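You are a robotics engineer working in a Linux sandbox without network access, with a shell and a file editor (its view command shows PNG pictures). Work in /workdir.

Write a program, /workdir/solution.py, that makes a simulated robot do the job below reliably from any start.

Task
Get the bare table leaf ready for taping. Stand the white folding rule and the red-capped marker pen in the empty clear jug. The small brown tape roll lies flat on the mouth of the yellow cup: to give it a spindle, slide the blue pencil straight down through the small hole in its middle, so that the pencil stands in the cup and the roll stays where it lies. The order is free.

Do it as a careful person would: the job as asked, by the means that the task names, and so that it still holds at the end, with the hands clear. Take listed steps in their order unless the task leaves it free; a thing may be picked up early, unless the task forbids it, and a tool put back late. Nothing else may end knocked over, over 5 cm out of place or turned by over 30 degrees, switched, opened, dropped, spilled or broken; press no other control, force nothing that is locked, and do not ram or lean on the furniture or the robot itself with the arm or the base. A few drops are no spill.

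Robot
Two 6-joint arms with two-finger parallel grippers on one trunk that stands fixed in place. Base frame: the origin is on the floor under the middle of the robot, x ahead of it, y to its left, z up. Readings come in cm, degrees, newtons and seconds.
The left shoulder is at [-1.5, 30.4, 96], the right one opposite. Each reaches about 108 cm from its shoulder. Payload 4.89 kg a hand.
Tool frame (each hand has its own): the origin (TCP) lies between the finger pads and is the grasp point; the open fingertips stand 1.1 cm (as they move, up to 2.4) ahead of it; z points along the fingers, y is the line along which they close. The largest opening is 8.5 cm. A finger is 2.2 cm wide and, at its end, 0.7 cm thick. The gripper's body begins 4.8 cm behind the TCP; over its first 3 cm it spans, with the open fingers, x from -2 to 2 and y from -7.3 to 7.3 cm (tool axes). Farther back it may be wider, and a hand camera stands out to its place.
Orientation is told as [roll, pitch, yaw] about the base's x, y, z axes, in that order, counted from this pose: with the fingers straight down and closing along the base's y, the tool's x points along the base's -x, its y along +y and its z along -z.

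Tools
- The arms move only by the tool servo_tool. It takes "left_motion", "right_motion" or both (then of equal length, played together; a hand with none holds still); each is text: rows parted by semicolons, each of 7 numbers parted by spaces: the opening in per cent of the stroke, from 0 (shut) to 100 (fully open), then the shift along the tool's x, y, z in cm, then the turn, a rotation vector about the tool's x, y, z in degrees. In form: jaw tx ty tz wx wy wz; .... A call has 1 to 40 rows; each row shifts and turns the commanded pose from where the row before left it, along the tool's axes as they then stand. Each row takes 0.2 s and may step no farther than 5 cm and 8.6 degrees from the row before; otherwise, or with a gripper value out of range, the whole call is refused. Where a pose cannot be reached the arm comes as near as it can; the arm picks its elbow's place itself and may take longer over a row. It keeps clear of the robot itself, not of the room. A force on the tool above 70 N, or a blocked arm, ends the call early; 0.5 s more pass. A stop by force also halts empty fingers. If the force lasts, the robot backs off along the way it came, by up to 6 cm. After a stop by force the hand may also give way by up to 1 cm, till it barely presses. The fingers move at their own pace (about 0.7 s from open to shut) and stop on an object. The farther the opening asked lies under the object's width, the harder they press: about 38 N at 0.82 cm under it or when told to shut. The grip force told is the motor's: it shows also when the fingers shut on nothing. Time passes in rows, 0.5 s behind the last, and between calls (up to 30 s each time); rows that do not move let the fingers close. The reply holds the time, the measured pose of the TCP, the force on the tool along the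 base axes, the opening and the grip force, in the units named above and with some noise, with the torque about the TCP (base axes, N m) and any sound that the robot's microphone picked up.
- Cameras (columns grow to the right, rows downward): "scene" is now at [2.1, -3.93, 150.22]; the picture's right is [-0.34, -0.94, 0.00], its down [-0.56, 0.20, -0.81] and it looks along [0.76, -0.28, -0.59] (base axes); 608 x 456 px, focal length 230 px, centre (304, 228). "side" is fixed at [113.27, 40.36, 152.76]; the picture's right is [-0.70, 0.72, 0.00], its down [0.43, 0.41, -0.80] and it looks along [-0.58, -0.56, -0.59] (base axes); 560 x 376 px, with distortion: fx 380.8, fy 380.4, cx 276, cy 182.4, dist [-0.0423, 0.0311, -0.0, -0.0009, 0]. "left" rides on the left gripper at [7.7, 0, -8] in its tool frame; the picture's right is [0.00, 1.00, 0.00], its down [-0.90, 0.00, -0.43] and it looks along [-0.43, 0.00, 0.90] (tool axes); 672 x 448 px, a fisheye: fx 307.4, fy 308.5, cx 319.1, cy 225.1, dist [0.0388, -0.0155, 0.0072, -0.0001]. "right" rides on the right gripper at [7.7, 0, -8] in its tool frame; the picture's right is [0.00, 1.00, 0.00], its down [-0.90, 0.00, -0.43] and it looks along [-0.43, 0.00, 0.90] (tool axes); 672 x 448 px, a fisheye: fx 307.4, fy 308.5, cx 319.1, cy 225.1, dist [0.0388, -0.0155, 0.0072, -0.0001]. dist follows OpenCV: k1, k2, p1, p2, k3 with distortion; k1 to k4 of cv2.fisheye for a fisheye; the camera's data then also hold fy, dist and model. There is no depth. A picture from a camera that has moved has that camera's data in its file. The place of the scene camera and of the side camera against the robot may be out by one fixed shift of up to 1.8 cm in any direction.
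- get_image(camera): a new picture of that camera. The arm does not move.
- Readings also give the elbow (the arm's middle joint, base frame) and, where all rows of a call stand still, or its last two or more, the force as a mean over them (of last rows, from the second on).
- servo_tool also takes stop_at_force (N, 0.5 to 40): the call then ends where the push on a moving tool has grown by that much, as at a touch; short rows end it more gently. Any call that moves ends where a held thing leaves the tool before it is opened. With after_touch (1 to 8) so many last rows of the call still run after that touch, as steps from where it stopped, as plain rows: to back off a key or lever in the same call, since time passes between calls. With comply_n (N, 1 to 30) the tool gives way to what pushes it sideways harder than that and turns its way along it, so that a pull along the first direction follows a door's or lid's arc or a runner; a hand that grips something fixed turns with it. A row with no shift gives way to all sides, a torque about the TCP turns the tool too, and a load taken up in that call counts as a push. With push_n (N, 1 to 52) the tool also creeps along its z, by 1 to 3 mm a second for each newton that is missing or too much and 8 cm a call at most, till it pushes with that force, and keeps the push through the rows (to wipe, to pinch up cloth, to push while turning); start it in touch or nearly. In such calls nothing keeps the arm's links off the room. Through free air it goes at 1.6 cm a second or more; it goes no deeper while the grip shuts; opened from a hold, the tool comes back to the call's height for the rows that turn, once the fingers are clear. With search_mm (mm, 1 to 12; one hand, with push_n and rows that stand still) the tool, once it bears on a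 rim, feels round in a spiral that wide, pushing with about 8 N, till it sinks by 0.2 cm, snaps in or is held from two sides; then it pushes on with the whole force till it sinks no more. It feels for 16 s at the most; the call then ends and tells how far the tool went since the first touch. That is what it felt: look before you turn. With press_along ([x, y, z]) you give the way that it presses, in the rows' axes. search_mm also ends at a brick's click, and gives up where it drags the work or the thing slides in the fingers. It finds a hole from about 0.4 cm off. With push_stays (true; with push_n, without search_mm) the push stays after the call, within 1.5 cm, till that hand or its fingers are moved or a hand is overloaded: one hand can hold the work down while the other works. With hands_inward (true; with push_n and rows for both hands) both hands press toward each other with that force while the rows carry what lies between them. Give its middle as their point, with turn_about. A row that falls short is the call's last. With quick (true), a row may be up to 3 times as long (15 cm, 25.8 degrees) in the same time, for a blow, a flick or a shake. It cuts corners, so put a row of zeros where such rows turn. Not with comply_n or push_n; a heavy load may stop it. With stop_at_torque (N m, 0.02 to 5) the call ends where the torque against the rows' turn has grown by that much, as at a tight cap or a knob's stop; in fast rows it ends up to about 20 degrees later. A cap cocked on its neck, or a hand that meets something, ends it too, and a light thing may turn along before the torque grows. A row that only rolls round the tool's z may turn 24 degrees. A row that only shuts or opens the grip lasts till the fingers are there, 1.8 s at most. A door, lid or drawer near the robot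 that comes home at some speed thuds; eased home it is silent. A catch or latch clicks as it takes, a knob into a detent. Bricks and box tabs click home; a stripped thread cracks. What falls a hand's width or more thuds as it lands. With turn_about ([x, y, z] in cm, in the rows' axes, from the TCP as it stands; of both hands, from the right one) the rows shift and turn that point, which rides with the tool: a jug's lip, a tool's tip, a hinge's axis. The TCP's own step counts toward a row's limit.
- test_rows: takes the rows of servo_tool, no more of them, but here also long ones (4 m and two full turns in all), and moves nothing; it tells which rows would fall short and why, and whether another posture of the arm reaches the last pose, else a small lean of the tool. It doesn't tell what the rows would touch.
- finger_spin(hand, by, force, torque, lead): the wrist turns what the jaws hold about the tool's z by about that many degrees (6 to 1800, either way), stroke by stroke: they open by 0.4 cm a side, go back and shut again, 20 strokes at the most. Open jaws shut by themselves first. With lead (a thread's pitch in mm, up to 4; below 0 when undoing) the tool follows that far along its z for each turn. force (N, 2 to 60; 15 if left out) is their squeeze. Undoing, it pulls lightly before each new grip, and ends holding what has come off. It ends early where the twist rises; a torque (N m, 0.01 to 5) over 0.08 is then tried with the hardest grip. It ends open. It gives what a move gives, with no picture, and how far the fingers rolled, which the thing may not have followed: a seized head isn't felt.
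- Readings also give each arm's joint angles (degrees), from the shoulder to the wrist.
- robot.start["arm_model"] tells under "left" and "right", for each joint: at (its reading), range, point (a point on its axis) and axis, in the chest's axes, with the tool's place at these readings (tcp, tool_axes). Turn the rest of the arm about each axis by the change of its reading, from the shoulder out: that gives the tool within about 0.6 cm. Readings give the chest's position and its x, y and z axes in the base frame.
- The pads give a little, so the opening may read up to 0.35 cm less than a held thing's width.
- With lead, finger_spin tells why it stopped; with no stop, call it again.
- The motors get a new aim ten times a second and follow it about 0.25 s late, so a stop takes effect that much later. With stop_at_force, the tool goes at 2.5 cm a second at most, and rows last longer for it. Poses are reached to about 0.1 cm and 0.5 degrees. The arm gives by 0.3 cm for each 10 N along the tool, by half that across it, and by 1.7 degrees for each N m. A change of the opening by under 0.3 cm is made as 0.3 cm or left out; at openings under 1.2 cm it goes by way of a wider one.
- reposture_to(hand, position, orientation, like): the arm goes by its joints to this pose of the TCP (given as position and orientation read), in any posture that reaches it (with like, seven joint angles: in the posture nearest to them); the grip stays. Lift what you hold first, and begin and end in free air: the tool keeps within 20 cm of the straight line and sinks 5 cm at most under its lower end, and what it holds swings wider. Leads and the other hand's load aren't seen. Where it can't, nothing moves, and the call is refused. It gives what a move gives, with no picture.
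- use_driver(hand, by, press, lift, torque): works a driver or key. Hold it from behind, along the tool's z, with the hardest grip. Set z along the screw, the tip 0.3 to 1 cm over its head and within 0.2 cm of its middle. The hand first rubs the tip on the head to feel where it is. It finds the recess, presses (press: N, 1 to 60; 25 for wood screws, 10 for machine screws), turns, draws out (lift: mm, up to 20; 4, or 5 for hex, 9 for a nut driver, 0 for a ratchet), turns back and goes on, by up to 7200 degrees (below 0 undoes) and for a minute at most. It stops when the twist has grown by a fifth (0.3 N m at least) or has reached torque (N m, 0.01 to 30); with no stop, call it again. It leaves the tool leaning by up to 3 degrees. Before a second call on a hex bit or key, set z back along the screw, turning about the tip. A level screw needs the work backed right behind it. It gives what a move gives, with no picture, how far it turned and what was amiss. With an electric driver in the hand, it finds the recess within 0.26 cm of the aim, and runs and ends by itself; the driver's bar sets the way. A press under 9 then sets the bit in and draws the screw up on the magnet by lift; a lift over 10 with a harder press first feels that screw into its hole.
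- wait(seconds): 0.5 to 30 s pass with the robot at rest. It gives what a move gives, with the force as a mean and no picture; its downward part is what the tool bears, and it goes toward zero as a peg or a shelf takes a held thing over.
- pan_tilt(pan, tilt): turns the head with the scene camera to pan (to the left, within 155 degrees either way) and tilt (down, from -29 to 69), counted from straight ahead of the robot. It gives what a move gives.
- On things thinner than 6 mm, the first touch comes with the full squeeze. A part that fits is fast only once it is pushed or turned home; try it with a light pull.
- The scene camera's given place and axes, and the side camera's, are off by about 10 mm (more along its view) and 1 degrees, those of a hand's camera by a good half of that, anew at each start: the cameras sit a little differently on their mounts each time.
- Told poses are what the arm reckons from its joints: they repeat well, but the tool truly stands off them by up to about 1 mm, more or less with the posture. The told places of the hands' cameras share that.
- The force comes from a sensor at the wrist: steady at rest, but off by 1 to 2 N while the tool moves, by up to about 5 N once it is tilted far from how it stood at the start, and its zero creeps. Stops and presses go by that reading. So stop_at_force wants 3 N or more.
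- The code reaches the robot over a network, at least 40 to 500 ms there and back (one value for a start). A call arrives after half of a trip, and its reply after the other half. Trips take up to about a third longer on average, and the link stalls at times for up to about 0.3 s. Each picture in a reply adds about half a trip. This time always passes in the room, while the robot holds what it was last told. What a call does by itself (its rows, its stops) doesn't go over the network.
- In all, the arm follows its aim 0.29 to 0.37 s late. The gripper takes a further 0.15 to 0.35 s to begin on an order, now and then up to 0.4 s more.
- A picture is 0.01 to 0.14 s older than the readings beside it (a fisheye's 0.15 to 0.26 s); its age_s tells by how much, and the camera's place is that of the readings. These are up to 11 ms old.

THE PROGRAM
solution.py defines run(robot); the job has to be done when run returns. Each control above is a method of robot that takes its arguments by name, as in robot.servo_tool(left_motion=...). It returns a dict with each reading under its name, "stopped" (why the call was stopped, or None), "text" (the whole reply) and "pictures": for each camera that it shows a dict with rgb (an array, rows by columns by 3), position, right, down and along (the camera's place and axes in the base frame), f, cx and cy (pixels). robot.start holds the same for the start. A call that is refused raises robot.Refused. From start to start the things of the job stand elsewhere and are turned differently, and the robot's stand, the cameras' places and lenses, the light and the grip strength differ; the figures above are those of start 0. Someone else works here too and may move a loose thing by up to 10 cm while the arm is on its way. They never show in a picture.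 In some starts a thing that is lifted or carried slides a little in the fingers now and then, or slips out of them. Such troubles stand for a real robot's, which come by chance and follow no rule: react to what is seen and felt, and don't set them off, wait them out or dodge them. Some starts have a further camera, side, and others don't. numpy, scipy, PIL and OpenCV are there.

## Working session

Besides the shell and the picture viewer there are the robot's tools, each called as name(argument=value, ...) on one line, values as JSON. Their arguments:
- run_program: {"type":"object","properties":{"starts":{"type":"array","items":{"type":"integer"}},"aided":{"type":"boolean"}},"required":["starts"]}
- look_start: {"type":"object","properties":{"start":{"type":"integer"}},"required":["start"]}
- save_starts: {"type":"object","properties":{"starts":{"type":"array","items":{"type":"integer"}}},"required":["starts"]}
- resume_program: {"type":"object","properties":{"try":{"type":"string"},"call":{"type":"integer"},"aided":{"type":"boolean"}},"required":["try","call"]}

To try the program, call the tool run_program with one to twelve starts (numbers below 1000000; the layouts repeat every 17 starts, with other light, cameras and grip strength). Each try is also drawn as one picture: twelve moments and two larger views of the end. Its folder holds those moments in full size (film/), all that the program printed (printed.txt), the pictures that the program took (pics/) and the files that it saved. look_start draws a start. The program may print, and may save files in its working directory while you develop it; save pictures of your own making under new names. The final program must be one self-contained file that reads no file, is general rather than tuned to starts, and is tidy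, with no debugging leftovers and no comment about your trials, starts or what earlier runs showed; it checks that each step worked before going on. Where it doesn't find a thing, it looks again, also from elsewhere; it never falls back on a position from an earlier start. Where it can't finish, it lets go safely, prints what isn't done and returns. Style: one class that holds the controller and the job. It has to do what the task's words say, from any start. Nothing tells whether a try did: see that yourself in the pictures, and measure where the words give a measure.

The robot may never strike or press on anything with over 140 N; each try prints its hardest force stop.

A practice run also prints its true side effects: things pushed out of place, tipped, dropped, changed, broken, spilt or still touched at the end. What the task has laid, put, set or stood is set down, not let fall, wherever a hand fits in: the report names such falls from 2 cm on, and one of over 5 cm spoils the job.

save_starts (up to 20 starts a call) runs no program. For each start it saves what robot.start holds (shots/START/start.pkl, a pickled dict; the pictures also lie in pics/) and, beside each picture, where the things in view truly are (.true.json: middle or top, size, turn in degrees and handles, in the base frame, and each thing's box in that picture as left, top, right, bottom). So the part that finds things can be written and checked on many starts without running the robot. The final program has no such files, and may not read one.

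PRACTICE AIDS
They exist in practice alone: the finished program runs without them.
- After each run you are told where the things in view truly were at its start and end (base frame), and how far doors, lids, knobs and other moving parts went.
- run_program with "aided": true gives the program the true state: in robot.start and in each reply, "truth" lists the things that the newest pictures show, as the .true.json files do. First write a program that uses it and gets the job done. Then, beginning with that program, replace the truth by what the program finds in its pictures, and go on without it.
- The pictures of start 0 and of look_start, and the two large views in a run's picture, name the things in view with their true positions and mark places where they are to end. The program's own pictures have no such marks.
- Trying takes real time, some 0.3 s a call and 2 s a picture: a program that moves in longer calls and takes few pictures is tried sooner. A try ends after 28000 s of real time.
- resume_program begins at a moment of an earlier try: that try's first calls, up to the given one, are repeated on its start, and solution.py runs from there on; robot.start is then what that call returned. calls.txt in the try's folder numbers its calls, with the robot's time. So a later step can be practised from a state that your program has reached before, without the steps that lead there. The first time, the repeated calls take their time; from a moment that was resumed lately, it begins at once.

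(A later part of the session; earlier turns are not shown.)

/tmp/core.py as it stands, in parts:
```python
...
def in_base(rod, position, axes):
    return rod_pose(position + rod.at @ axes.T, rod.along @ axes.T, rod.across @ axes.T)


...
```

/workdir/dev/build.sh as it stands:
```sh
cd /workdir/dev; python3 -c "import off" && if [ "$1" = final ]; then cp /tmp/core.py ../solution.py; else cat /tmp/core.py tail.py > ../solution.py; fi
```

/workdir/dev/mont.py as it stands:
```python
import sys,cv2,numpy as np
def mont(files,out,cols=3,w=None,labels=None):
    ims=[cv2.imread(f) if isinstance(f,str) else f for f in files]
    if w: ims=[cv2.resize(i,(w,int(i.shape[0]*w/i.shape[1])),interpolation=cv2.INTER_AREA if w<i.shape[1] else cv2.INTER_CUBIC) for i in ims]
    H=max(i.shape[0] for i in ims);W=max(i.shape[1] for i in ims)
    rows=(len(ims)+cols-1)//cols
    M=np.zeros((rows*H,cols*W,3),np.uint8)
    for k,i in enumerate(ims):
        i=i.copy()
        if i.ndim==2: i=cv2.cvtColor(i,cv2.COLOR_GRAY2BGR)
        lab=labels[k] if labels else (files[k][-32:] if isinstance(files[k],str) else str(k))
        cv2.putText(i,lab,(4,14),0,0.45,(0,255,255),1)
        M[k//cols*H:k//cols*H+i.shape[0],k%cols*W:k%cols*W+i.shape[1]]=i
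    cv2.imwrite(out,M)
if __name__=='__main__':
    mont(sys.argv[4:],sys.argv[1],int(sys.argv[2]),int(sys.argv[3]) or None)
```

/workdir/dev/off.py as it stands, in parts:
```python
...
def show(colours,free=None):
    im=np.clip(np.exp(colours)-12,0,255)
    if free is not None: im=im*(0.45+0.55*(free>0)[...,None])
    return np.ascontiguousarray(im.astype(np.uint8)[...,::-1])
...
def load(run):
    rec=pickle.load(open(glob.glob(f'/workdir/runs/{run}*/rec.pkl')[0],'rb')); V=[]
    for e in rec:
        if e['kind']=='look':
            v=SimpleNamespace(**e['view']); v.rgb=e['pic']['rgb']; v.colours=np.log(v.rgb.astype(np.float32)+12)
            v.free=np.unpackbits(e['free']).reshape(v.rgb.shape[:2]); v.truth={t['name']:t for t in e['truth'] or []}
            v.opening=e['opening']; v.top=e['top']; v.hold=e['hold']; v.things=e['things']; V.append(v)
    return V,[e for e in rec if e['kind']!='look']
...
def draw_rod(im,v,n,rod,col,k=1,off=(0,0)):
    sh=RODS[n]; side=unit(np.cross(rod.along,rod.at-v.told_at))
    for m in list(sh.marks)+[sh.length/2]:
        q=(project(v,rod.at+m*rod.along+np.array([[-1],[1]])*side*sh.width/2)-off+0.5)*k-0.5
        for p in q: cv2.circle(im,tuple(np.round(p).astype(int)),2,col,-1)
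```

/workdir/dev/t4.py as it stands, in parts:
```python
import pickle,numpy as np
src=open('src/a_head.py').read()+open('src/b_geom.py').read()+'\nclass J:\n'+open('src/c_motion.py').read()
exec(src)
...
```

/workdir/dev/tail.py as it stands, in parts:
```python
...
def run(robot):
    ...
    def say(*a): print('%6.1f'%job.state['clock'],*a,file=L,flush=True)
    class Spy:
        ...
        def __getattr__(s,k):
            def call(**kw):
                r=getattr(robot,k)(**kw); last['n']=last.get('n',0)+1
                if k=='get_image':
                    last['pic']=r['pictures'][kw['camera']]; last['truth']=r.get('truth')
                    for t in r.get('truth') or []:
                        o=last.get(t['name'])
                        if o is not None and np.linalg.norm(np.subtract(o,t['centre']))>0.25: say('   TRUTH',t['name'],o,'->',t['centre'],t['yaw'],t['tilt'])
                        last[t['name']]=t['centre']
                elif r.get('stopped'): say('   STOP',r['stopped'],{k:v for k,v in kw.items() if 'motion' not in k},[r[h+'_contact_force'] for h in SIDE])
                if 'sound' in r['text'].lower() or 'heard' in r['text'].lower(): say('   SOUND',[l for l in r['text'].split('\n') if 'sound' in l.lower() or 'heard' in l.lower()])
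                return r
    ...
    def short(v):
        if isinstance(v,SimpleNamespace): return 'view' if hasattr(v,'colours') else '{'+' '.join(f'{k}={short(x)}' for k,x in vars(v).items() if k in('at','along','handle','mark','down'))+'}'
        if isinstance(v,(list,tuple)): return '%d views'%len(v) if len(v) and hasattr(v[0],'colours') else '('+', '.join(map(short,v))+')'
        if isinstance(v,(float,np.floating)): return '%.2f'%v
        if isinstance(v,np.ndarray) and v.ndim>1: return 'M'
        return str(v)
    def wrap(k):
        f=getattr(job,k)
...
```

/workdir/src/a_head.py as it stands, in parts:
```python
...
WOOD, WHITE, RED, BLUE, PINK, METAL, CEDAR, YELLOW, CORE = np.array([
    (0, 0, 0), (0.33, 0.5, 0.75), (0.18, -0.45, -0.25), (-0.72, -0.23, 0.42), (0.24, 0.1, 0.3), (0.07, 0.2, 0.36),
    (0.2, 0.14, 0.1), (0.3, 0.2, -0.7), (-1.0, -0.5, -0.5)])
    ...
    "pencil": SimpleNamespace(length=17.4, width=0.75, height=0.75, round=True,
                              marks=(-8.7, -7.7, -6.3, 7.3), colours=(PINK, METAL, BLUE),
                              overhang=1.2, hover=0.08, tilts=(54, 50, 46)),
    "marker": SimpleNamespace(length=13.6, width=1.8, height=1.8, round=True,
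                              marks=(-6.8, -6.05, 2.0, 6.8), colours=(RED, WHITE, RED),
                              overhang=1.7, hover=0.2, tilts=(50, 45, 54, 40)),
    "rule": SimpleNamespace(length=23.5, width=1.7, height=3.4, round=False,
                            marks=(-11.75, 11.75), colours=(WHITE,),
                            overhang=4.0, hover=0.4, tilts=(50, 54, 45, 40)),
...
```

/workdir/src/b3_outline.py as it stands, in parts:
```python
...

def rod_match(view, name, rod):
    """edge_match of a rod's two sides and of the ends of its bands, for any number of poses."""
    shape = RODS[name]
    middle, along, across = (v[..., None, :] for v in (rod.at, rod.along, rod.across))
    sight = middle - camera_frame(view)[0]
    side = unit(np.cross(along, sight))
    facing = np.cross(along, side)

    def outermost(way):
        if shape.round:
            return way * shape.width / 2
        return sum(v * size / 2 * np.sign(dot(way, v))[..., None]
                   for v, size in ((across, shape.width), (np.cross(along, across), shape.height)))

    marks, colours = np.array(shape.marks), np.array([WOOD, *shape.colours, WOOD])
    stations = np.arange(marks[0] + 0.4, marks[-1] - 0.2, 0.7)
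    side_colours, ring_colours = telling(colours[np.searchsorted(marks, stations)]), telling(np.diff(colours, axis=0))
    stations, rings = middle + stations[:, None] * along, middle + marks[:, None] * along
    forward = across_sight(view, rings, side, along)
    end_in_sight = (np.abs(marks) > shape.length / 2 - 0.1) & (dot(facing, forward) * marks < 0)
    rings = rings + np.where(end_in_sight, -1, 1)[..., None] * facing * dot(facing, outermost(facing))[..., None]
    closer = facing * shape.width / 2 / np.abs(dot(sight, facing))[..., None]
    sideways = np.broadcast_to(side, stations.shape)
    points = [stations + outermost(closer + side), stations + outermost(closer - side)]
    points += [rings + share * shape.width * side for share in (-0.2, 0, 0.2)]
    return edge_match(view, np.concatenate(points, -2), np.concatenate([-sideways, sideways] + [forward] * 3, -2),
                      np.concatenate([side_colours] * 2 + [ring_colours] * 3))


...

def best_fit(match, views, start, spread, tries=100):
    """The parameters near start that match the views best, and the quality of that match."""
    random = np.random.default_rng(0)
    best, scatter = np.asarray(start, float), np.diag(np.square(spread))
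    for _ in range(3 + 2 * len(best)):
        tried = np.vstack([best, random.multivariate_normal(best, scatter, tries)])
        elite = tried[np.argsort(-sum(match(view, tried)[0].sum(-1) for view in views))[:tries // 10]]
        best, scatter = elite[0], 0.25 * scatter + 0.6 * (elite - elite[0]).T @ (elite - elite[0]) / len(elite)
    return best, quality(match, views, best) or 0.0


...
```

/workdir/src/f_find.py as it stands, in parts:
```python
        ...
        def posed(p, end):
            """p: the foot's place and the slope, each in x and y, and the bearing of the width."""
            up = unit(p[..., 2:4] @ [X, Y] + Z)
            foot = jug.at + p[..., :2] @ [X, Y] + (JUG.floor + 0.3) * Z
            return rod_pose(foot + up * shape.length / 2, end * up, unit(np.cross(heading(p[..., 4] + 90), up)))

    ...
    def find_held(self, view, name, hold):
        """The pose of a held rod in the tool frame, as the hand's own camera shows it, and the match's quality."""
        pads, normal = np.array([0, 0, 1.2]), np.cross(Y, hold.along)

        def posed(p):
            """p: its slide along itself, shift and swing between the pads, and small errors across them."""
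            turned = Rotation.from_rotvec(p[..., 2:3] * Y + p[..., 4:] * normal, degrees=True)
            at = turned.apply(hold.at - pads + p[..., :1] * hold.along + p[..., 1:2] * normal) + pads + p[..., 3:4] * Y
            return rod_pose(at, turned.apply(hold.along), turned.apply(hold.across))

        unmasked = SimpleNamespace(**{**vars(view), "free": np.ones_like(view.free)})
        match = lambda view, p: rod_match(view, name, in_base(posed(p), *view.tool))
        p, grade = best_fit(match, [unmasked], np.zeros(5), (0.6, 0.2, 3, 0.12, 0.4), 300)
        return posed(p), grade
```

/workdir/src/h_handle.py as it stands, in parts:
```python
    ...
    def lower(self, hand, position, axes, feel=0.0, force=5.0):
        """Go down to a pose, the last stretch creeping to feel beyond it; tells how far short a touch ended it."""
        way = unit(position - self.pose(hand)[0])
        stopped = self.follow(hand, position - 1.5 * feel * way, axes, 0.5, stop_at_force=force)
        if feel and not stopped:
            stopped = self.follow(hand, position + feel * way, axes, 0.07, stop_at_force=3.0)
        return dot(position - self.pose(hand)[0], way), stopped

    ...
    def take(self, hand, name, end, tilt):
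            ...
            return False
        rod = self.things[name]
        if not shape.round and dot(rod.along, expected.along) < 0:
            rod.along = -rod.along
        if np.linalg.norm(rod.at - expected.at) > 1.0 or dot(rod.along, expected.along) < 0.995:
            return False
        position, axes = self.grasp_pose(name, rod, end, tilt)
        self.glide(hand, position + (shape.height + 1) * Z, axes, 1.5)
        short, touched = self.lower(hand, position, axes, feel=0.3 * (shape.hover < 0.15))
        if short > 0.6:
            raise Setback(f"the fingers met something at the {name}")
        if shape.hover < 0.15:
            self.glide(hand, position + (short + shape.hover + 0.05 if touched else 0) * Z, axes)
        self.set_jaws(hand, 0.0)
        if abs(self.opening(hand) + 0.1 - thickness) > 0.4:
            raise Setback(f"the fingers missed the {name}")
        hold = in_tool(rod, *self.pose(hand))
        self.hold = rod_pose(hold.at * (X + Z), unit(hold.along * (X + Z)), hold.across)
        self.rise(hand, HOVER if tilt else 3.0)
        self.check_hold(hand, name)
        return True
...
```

```bash
cd /workdir; python3 - <<'E'
p='src/b3_outline.py'; s=open(p).read()
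s=s.replace('''def rod_match(view, name, rod):
    """edge_match of a rod's two sides and of the ends of its bands, for any number of poses."""''','''def rod_match(view, name, rod, held=False):
    """edge_match of a rod's two sides and of the ends of its bands, for any number of poses."""''')
s=s.replace("""    stations = np.arange(marks[0] + 0.4""","""    if held:                                 # the pencil's tail then lies in the fingers' shade
        marks, colours = marks[shape.shaded:], colours[shape.shaded:]
    stations = np.arange(marks[0] + 0.4""")
s=s.replace("""                      np.concatenate([side_colours] * 2 + [ring_colours] * 3))""","""                      np.concatenate([side_colours] * 2 + [ring_colours] * 3),
                      np.repeat([1.0, 3.0 if held else 1.0], [2 * len(side_colours), 3 * len(marks)]))""")
s=s.replace('''def best_fit(match, views, start, spread, tries=100):
    """The parameters near start that match the views best, and the quality of that match."""''','''def best_fit(match, views, start, spread, tries=100, cost=lambda tried: 0):
    """The parameters near start that match the views best for their cost, and the quality of that match."""''')
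s=s.replace("np.argsort(-sum(match(view, tried)[0].sum(-1) for view in views))","np.argsort(cost(tried) - sum(match(view, tried)[0].sum(-1) for view in views))")
open(p,'w').write(s)
p='src/a_head.py'; s=open(p).read()
s=s.replace("colours=(PINK, METAL, BLUE),","colours=(PINK, METAL, BLUE), shaded=2,").replace("colours=(RED, WHITE, RED),","colours=(RED, WHITE, RED), shaded=0,").replace("colours=(WHITE,),","colours=(WHITE,), shaded=0,")
open(p,'w').write(s)
p='src/f_find.py'; s=open(p).read()
s=s.replace("in_base(posed(p), *view.tool))\n","in_base(posed(p), *view.tool), held=True)\n")
s=s.replace("(0.6, 0.2, 3, 0.12, 0.4), 300)","(0.6, 0.1, 3, 0.12, 0.4), 300,\n                            lambda p: np.log1p((p[:, :3] / (0.3, 0.1, 1.5)) ** 2) @ (0.7, 3, 0.7))")
open(p,'w').write(s)
p='src/h_handle.py'; s=open(p).read()
s=s.replace("feel=0.3 * (shape.hover < 0.15)","feel=0.5 * (shape.hover < 0.15)").replace("position - 1.5 * feel * way","position - feel * way")
s=s.replace("(short + shape.hover + 0.05 if touched else 0)","(short + shape.hover if touched else 0)")
open(p,'w').write(s)
p='dev/tail.py'; s=open(p).read()
s=s.replace("for t in r.get('truth') or []:\n","for t in r.get('truth') or []:\n                        if 'veneer' in t['name']: continue\n")
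s=s.replace("say('   STOP',r['stopped'],","say('   STOP',r['stopped'][:90],").replace("        return str(v)\n","        return str(v)[:12]\n")
open(p,'w').write(s)
E
bash dev/build.sh
```

```text
(no output)
```

run_program(starts=[0,1,2], aided=true)

```text
start 0: the program ran to its end; ended at 253 s after 114 calls; force stops 0; side effects: folding rule is still touched; picture: runs/008_start0/film.png
truly, at the start (base frame, cm): marker pen middle [65.1, -20.1, 82.9], turned -91.0 degrees; measuring jug middle [78.6, -34.6, 89.2], turned -83.0 degrees; folding rule middle [64.3, -55.7, 83.7], turned -39.0 degrees; pencil middle [74.6, 16.3, 82.4], turned -44.0 degrees; wetting cup middle [80.6, -4.0, 90.3], turned 52.0 degrees
truly, at the end (base frame, cm): marker pen middle [81.3, -33.2, 89.1], turned 179.0 degrees; measuring jug middle [78.6, -34.6, 89.2], turned -82.0 degrees; folding rule middle [73.4, -36.2, 111.9], turned -46.0 degrees; pencil middle [80.5, -3.9, 91.0], turned 163.0 degrees; wetting cup middle [80.6, -4.0, 90.3], turned 52.0 degrees; small tape roll middle [80.6, -4.0, 99.3], turned 52.0 degrees
the rule met something on its way into the jug

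start 1: the program ran to its end; ended at 272 s after 120 calls; force stops 0; side effects: none; picture: runs/008_start1/film.png
truly, at the start (base frame, cm): marker pen middle [52.9, 3.0, 82.9], turned -73.0 degrees; measuring jug middle [71.6, -14.5, 89.2], turned 145.0 degrees; folding rule middle [74.7, -47.3, 83.7], turned 138.0 degrees; pencil middle [74.0, 37.9, 82.4], turned -144.0 degrees; wetting cup middle [56.6, 15.8, 90.3], turned -44.0 degrees; small tape roll middle [56.6, 15.8, 99.3], turned -44.0 degrees
truly, at the end (base frame, cm): marker pen middle [75.7, -17.3, 89.0], turned -40.0 degrees; measuring jug middle [71.6, -14.5, 89.2], turned 145.0 degrees; folding rule middle [74.7, -47.3, 83.7], turned 138.0 degrees; pencil middle [56.7, 15.6, 91.0], turned 151.0 degrees; wetting cup middle [56.6, 15.8, 90.3], turned -44.0 degrees; short veneer piece middle [95.1, -35.5, 82.1], turned 90.0 degrees; long veneer piece middle [94.9, -58.0, 82.1], turned 90.0 degrees; black streaked veneer piece middle [103.7, -47.2, 82.1], turned 90.0 degrees; mouldy veneer piece middle [95.4, -17.6, 82.1], turned 90.0 degrees; long veneer strip middle [88.3, -10.9, 82.1], turned 90.0 degrees; small tape roll middle [56.6, 15.8, 99.3], turned -44.0 degrees; last tab of the tape strip middle [93.4, -69.6, 82.3], its own corners [[93.2, -71.7, 82.3], [95.1, -68.3, 82.3], [93.7, -67.5, 82.3], [91.8, -70.9, 82.3]], 100% lying open; veneer piece middle [103.6, -27.7, 82.1], turned 90.0 degrees; middle of the tape strip middle [91.5, -73.1, 82.3], its own corners [[91.2, -75.1, 82.3], [93.1, -71.7, 82.3], [91.7, -71.0, 82.3], [89.8, -74.4, 82.3]], 100% lying open; short tan trimmed offcut middle [64.3, -82.2, 86.1], turned 90.0 degrees; middle of the tape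 strip middle [89.5, -76.5, 82.3], its own corners [[89.3, -78.6, 82.3], [91.2, -75.2, 82.3], [89.8, -74.4, 82.3], [87.9, -77.8, 82.3]], 100% lying open
line 1114, in call
    if o is not None and np.linalg.norm(np.subtract(o,t['centre']))>0.25: say('   TRUTH',t['name'],o,'->',t['centre'],t['yaw'],t['tilt'])
                                                                                                                      ~^^^^^^^
KeyError: 'yaw'

start 2: the program ran to its end; ended at 361 s after 146 calls; force stops 0; side effects: none; picture: runs/008_start2/film.png
truly, at the start (base frame, cm): marker pen middle [75.5, -17.4, 82.9], turned -115.0 degrees; measuring jug middle [59.2, -26.3, 89.2], turned 141.0 degrees; folding rule middle [61.4, -58.9, 83.7], turned -74.0 degrees; pencil middle [82.2, 30.9, 82.4], turned 83.0 degrees; wetting cup middle [52.4, 6.1, 90.3], turned -151.0 degrees; small tape roll middle [52.4, 6.1, 99.3], turned -151.0 degrees
truly, at the end (base frame, cm): marker pen middle [62.5, -29.4, 88.8], turned -40.0 degrees; measuring jug middle [59.2, -26.6, 89.2], turned 140.0 degrees; folding rule middle [60.1, -30.4, 94.1], turned -121.0 degrees; pencil middle [52.2, 5.8, 91.0], turned 30.0 degrees; wetting cup middle [52.4, 6.1, 90.3], turned -151.0 degrees
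```

```bash
cd /workdir/runs; tail -n +7 008_start0/log.txt | cut -c1-190; echo; grep -v "TRUTH\|find_\|set_jaws" 008_start2/log.txt | cut -c1-170
```

```text
  66.4 [38] choose_grasp (pencil) = (left, -1, 54, None)
  91.1 [42] find_lying ['pencil'] [12] = ({at=[74.57 16.14 along=[ 0.72 -0.69}, 0.70)
  96.2    STOP stopped in row 16 (left hand): the force on the tool changed by as much as was asked; the  {'stop_at_force': 3.0} [[-0.4, 4.0, 5.0], [0.1, 0.4, -0.2]]
 100.0 [43] lower (left, [68.2  22.25, M) = (-0.20, stopped in r) [68.15 22.3  3.37
 103.8 [46] set_jaws (left, 0.00) = None [68.25 22.28 0.75
 107.8    TRUTH pencil [74.6, 16.3, 82.4] -> [74.5, 16.2, 89.9] -43.0 1
 107.8 [50] find_held ['pencil'] [13] = ({at=[3.62 0.1  8 along=[ 0.59 -0.01}, 0.65)
 107.8 [38] take (left, pencil, -1, 54) = True [68.21 22.25 0.75
 116.6 [50] next_stand (left, pencil, aside) = {mark=1.36 down=[ 78.59  -4.} [ 67.6   -4. 0.75
 117.8    TRUTH pencil [74.5, 16.2, 89.9] -> [69.5, -4.2, 112.1] -153.0 90
 117.8 [54] find_held ['pencil'] [14] = ({at=[ 3.61 -0.12 along=[ 0.59 -0.01}, 0.66)
 117.8 [54] find_vessel ['cup'] [14] = ({at=[80.57 -4.08}, 0.52)
 121.8 [54] next_stand (left, pencil, above) = {mark=1.20 down=[ 78.66  -4.} [ 78.56  -4. 0.75
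 123.0    TRUTH pencil [69.5, -4.2, 112.1] -> [80.5, -4.1, 110.0] 180.0 90
 123.0 [58] find_held ['pencil'] [15] = ({at=[ 3.58 -0.11 along=[ 0.59 -0.01}, 0.63)
 123.0 [58] find_vessel ['cup'] [15] = ({at=[80.5  -4.03}, 0.78)
 131.3 [58] lower (left, [ 78.54  -4., M) = (-0.03, None) [ 78.68  -3. 0.75
 133.8 [59] set_jaws (left, 2.35) = None [ 78.68  -3. 2.35
 136.8 [59] let_go (left, pencil) = None [ 74.59  -3. 2.35
 136.8 [50] stand (left, pencil) = None [ 74.59  -3. 2.35
 147.1    TRUTH pencil [80.5, -4.1, 110.0] -> [80.5, -3.9, 91.0] 163.0 90
 147.1 [65] choose_grasp (marker) = (right, -1, 50, None)
 153.5 [68] find_lying ['marker'] [17] = ({at=[ 65.08 -20. along=[-0.02 -1.  }, 0.63)
 159.1 [69] lower (right, [ 65.2  -13., M) = (0.08, None) [ 65.17 -13. 4.35
 161.7 [70] set_jaws (right, 0.00) = None [ 65.18 -13. 1.67
 165.7    TRUTH marker pen [65.1, -20.1, 82.9] -> [65.0, -20.1, 90.5] -90.0 1
 165.7 [74] find_held ['marker'] [18] = ({at=[2.54 0.01 6 along=[ 0.62 -0.02}, 0.39)
 165.7 [65] take (right, marker, -1, 50) = True [ 65.15 -13. 1.67
 173.3 [74] next_stand (right, marker, aside) = {mark=1.40 down=[ 80.31 -33.} [ 69.3  -33. 1.67
 174.5    TRUTH marker pen [65.0, -20.1, 90.5] -> [69.8, -33.1, 107.8] 180.0 78
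 174.5 [78] find_held ['marker'] [19] = ({at=[ 2.52 -0.08 along=[ 0.62 -0.02}, 0.42)
 174.5 [78] find_vessel ['jug'] [19] = ({at=[ 78.37 -33. handle=275.74}, 0.27)
 178.6 [78] next_stand (right, marker, above) = {mark=1.23 down=[ 80.32 -33.} [ 80.31 -33. 1.67
 179.9    TRUTH marker pen [69.8, -33.1, 107.8] -> [80.7, -33.1, 105.9] 179.0 78
 179.9 [82] find_held ['marker'] [20] = ({at=[ 2.52 -0.06 along=[ 0.62 -0.02}, 0.41)
 188.1    STOP stopped in row 22 (right hand): the force on the tool changed by as much as was asked; the {'stop_at_force': 3.0} [[-0.2, 0.1, 0.0], [0.0, -0.2, -0.2]]
 193.3 [82] lower (right, [ 80.36 -33., M) = (-0.43, stopped in r) [ 80.39 -33. 1.67
 195.8 [84] set_jaws (right, 3.27) = None [ 80.39 -33. 3.23
 198.9 [84] let_go (right, marker) = None [ 77.11 -33. 3.23
 198.9 [74] stand (right, marker) = None [ 77.11 -33. 3.23
 203.8    TRUTH marker pen [80.7, -33.1, 105.9] -> [81.3, -33.2, 89.1] 179.0 75
 214.1 [95] find_vessel ['jug'] [21, 22, 23] = ({at=[ 78.27 -33. handle=277.34}, 0.48)
 214.1 [95] find_standing ['marker'] [21, 22, 23] = True
 214.1 [95] choose_grasp (rule) = (right, 1, 50, None)
 221.4 [98] find_lying ['rule'] [24] = ({at=[ 64.22 -55. along=[-0.78  0.63}, 0.92)
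 227.2 [99] lower (right, [ 57.32 -50., M) = (0.03, None) [ 57.33 -50. 4.32
 229.9 [100] set_jaws (right, 0.00) = None [ 57.33 -50. 1.73
 233.8    TRUTH folding rule [64.3, -55.7, 83.7] -> [64.2, -55.7, 91.2] -39.0 0
 233.8 [104] find_held ['rule'] [25] = ({at=[ 5.42 -0.01 along=[-0.62  0.01}, 0.83)
 233.8 [95] take (right, rule, 1, 50) = True [ 57.29 -50. 1.67
 241.2 [104] next_stand (right, rule, aside) = {mark=1.26 down=[ 73.29 -31.} [ 67.75 -41. 1.67
 242.5    TRUTH folding rule [64.2, -55.7, 91.2] -> [69.5, -41.1, 113.9] -45.0 88
 242.5 [108] find_held ['rule'] [26] = ({at=[5.51 0.02 8 along=[-0.61  0.01}, 0.27)
 242.5 [108] find_vessel ['jug'] [26] = ({at=[ 76.71 -37. handle=22.29}, 0.25)
 246.3 [108] next_stand (right, rule, above) = {mark=1.25 down=[ 71.74 -36.} [ 71.71 -36. 1.67
 247.5    TRUTH folding rule [69.5, -41.1, 113.9] -> [73.5, -36.2, 111.9] -42.0 88
 247.5 [112] find_held ['rule'] [27] = ({at=[5.47 0.03 8 along=[-0.62  0.01}, 0.17)
 247.5    STOP stopped in row 11 (right hand): the force on the tool changed by as much as was asked; the {'stop_at_force': 3.5} [[-0.2, 0.1, -0.3], [-0.8, 0.6, -0.5]]
 251.0 [112] lower (right, [ 71.74 -36., M) = (12.57, stopped in r) [ 71.75 -36. 1.67
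 253.0 [104] stand (right, rule) SETBACK the rule met something on its way into the jug
 253.0 END calls 114 []

  75.0 [38] calibrate (12 views) = True
  75.0 [38] choose_grasp (pencil) = (left, -1, 54, None)
 104.9    STOP stopped in row 17 (left hand): the force on the tool changed by as much as was asked; the  {'stop_at_force': 3.0} [[4.7, 3.4, 1.1], [0.1, -0.6, 0.8]]
 109.3 [43] lower (left, [81.08 22.23, M) = (-0.24, stopped in r) [81.04 22.31 3.36
 117.9 [38] take (left, pencil, -1, 54) = True [81.2  22.16 0.77
 125.4 [50] next_stand (left, pencil, aside) = {mark=1.40 down=[ 53.77   7.} [ 61.6   15. 0.77
 131.4 [54] next_stand (left, pencil, above) = {mark=1.19 down=[ 53.63   7.} [ 53.67   7. 0.77
 141.7 [58] lower (left, [ 53.7    7., M) = (0.00, None) [ 53.69   7. 0.77
 147.9 [59] let_go (left, pencil) = None [ 56.57  10. 2.37
 147.9 [50] stand (left, pencil) = None [ 56.57  10. 2.37
 164.6 [70] choose_grasp (marker) = (right, -1, 0, {at=[ 75.61 -17. along=[-0. -1.  0.})
 184.5 [75] lower (right, [ 75.59 -17., M) = (-0.00, None) [ 75.56 -17. 4.45
 190.9 [70] take (right, marker, -1, 0) = True [ 75.6  -17. 1.68
 196.9    STOP stopped in row 9 (right hand): the force on the tool changed by as much as was asked; the  {'stop_at_force': 3.0} [[0.4, -0.4, 0.0], [0.1, -0.4, 0.3]]
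 199.6 [81] lower (right, [ 75.75 -17., M) = (0.04, stopped in r) [ 75.69 -17. 1.63
 205.4 [83] let_go (right, marker) = None [ 75.76 -17. 3.23
 205.4 [80] lay (right, marker, {at=[ 75.61 -17. along=[-0. -1.  0.}) = None [ 75.76 -17. 3.23
 205.4 [85] choose_grasp (marker) = (right, 1, 50, None)
 221.1 [89] lower (right, [ 75.72 -23., M) = (0.03, None) [ 75.73 -23. 4.45
 228.3 [85] take (right, marker, 1, 50) = True [ 75.69 -23. 2.0
 236.9 [94] next_stand (right, marker, aside) = {mark=1.38 down=[ 62.22 -27.} [ 51.58 -24. 2.0
 243.3 [98] next_stand (right, marker, above) = {mark=1.20 down=[ 62.24 -27.} [ 62.26 -27. 2.0
 253.4    STOP stopped in row 19 (right hand): the force on the tool changed by as much as was asked; the {'stop_at_force': 3.0} [[0.8, 0.3, 0.5], [-0.7, 0.3, 1.0]]
 258.2 [102] lower (right, [ 62.21 -27., M) = (-0.41, stopped in r) [ 62.23 -27. 2.0
 264.1 [104] let_go (right, marker) = None [ 59.53 -27. 3.6
 264.1 [94] stand (right, marker) = None [ 59.53 -27. 3.6
 280.8 [115] choose_grasp (rule) = (right, -1, 50, None)
 297.6 [119] lower (right, [ 63.91 -67., M) = (0.03, None) [ 63.91 -67. 4.32
 304.7 [115] take (right, rule, -1, 50) = True [ 63.9  -67. 1.68
 312.8 [124] next_stand (right, rule, aside) = {mark=1.23 down=[ 56.99 -30.} [ 47.42 -24. 1.68
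 318.9 [128] next_stand (right, rule, above) = {mark=1.11 down=[ 56.14 -29.} [ 56.13 -29. 1.68
 329.0    STOP stopped in row 18 (right hand): the force on the tool changed by as much as was asked; the {'stop_at_force': 3.0} [[0.6, 0.2, -0.1], [-0.5, -0.1, 1.3]]
 333.5 [132] lower (right, [ 56.14 -29., M) = (-0.21, stopped in r) [ 56.3  -29. 1.68
 339.5 [134] let_go (right, rule) = None [ 52.81 -26. 3.33
 339.5 [124] stand (right, rule) = None [ 52.81 -26. 3.33
 361.1 END calls 146 []
```

View /workdir/runs/008_start2/film.png

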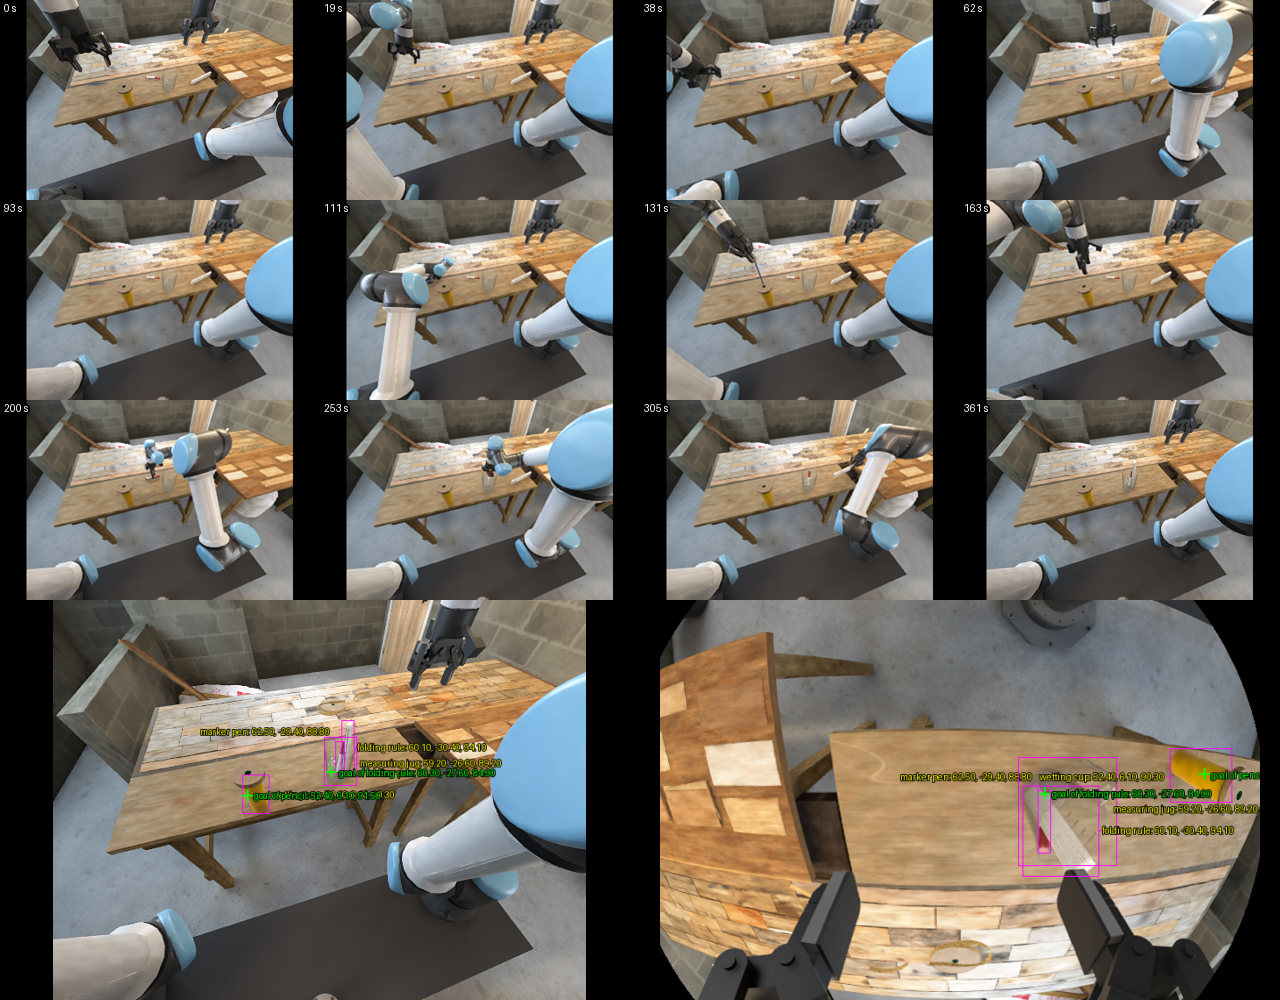

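```bash
cd /workdir/dev; cat > t7.py <<'E'
from off import *
V,E=load('008_start0'); ims=[]
for k in (18,19,20,25,26,27,16,21,22):
    v=V[k]; im=show(v.colours,v.free)
    if v.hold is not None:
        n='marker' if k<22 else 'rule'
        draw_rod(im,v,n,in_base(v.hold,*v.tool),(0,255,0))
    ims.append(im[:,70:570])
mont(ims,'/tmp/a.png',3)
E
python3 t7.py
```

```text
(no output)
```

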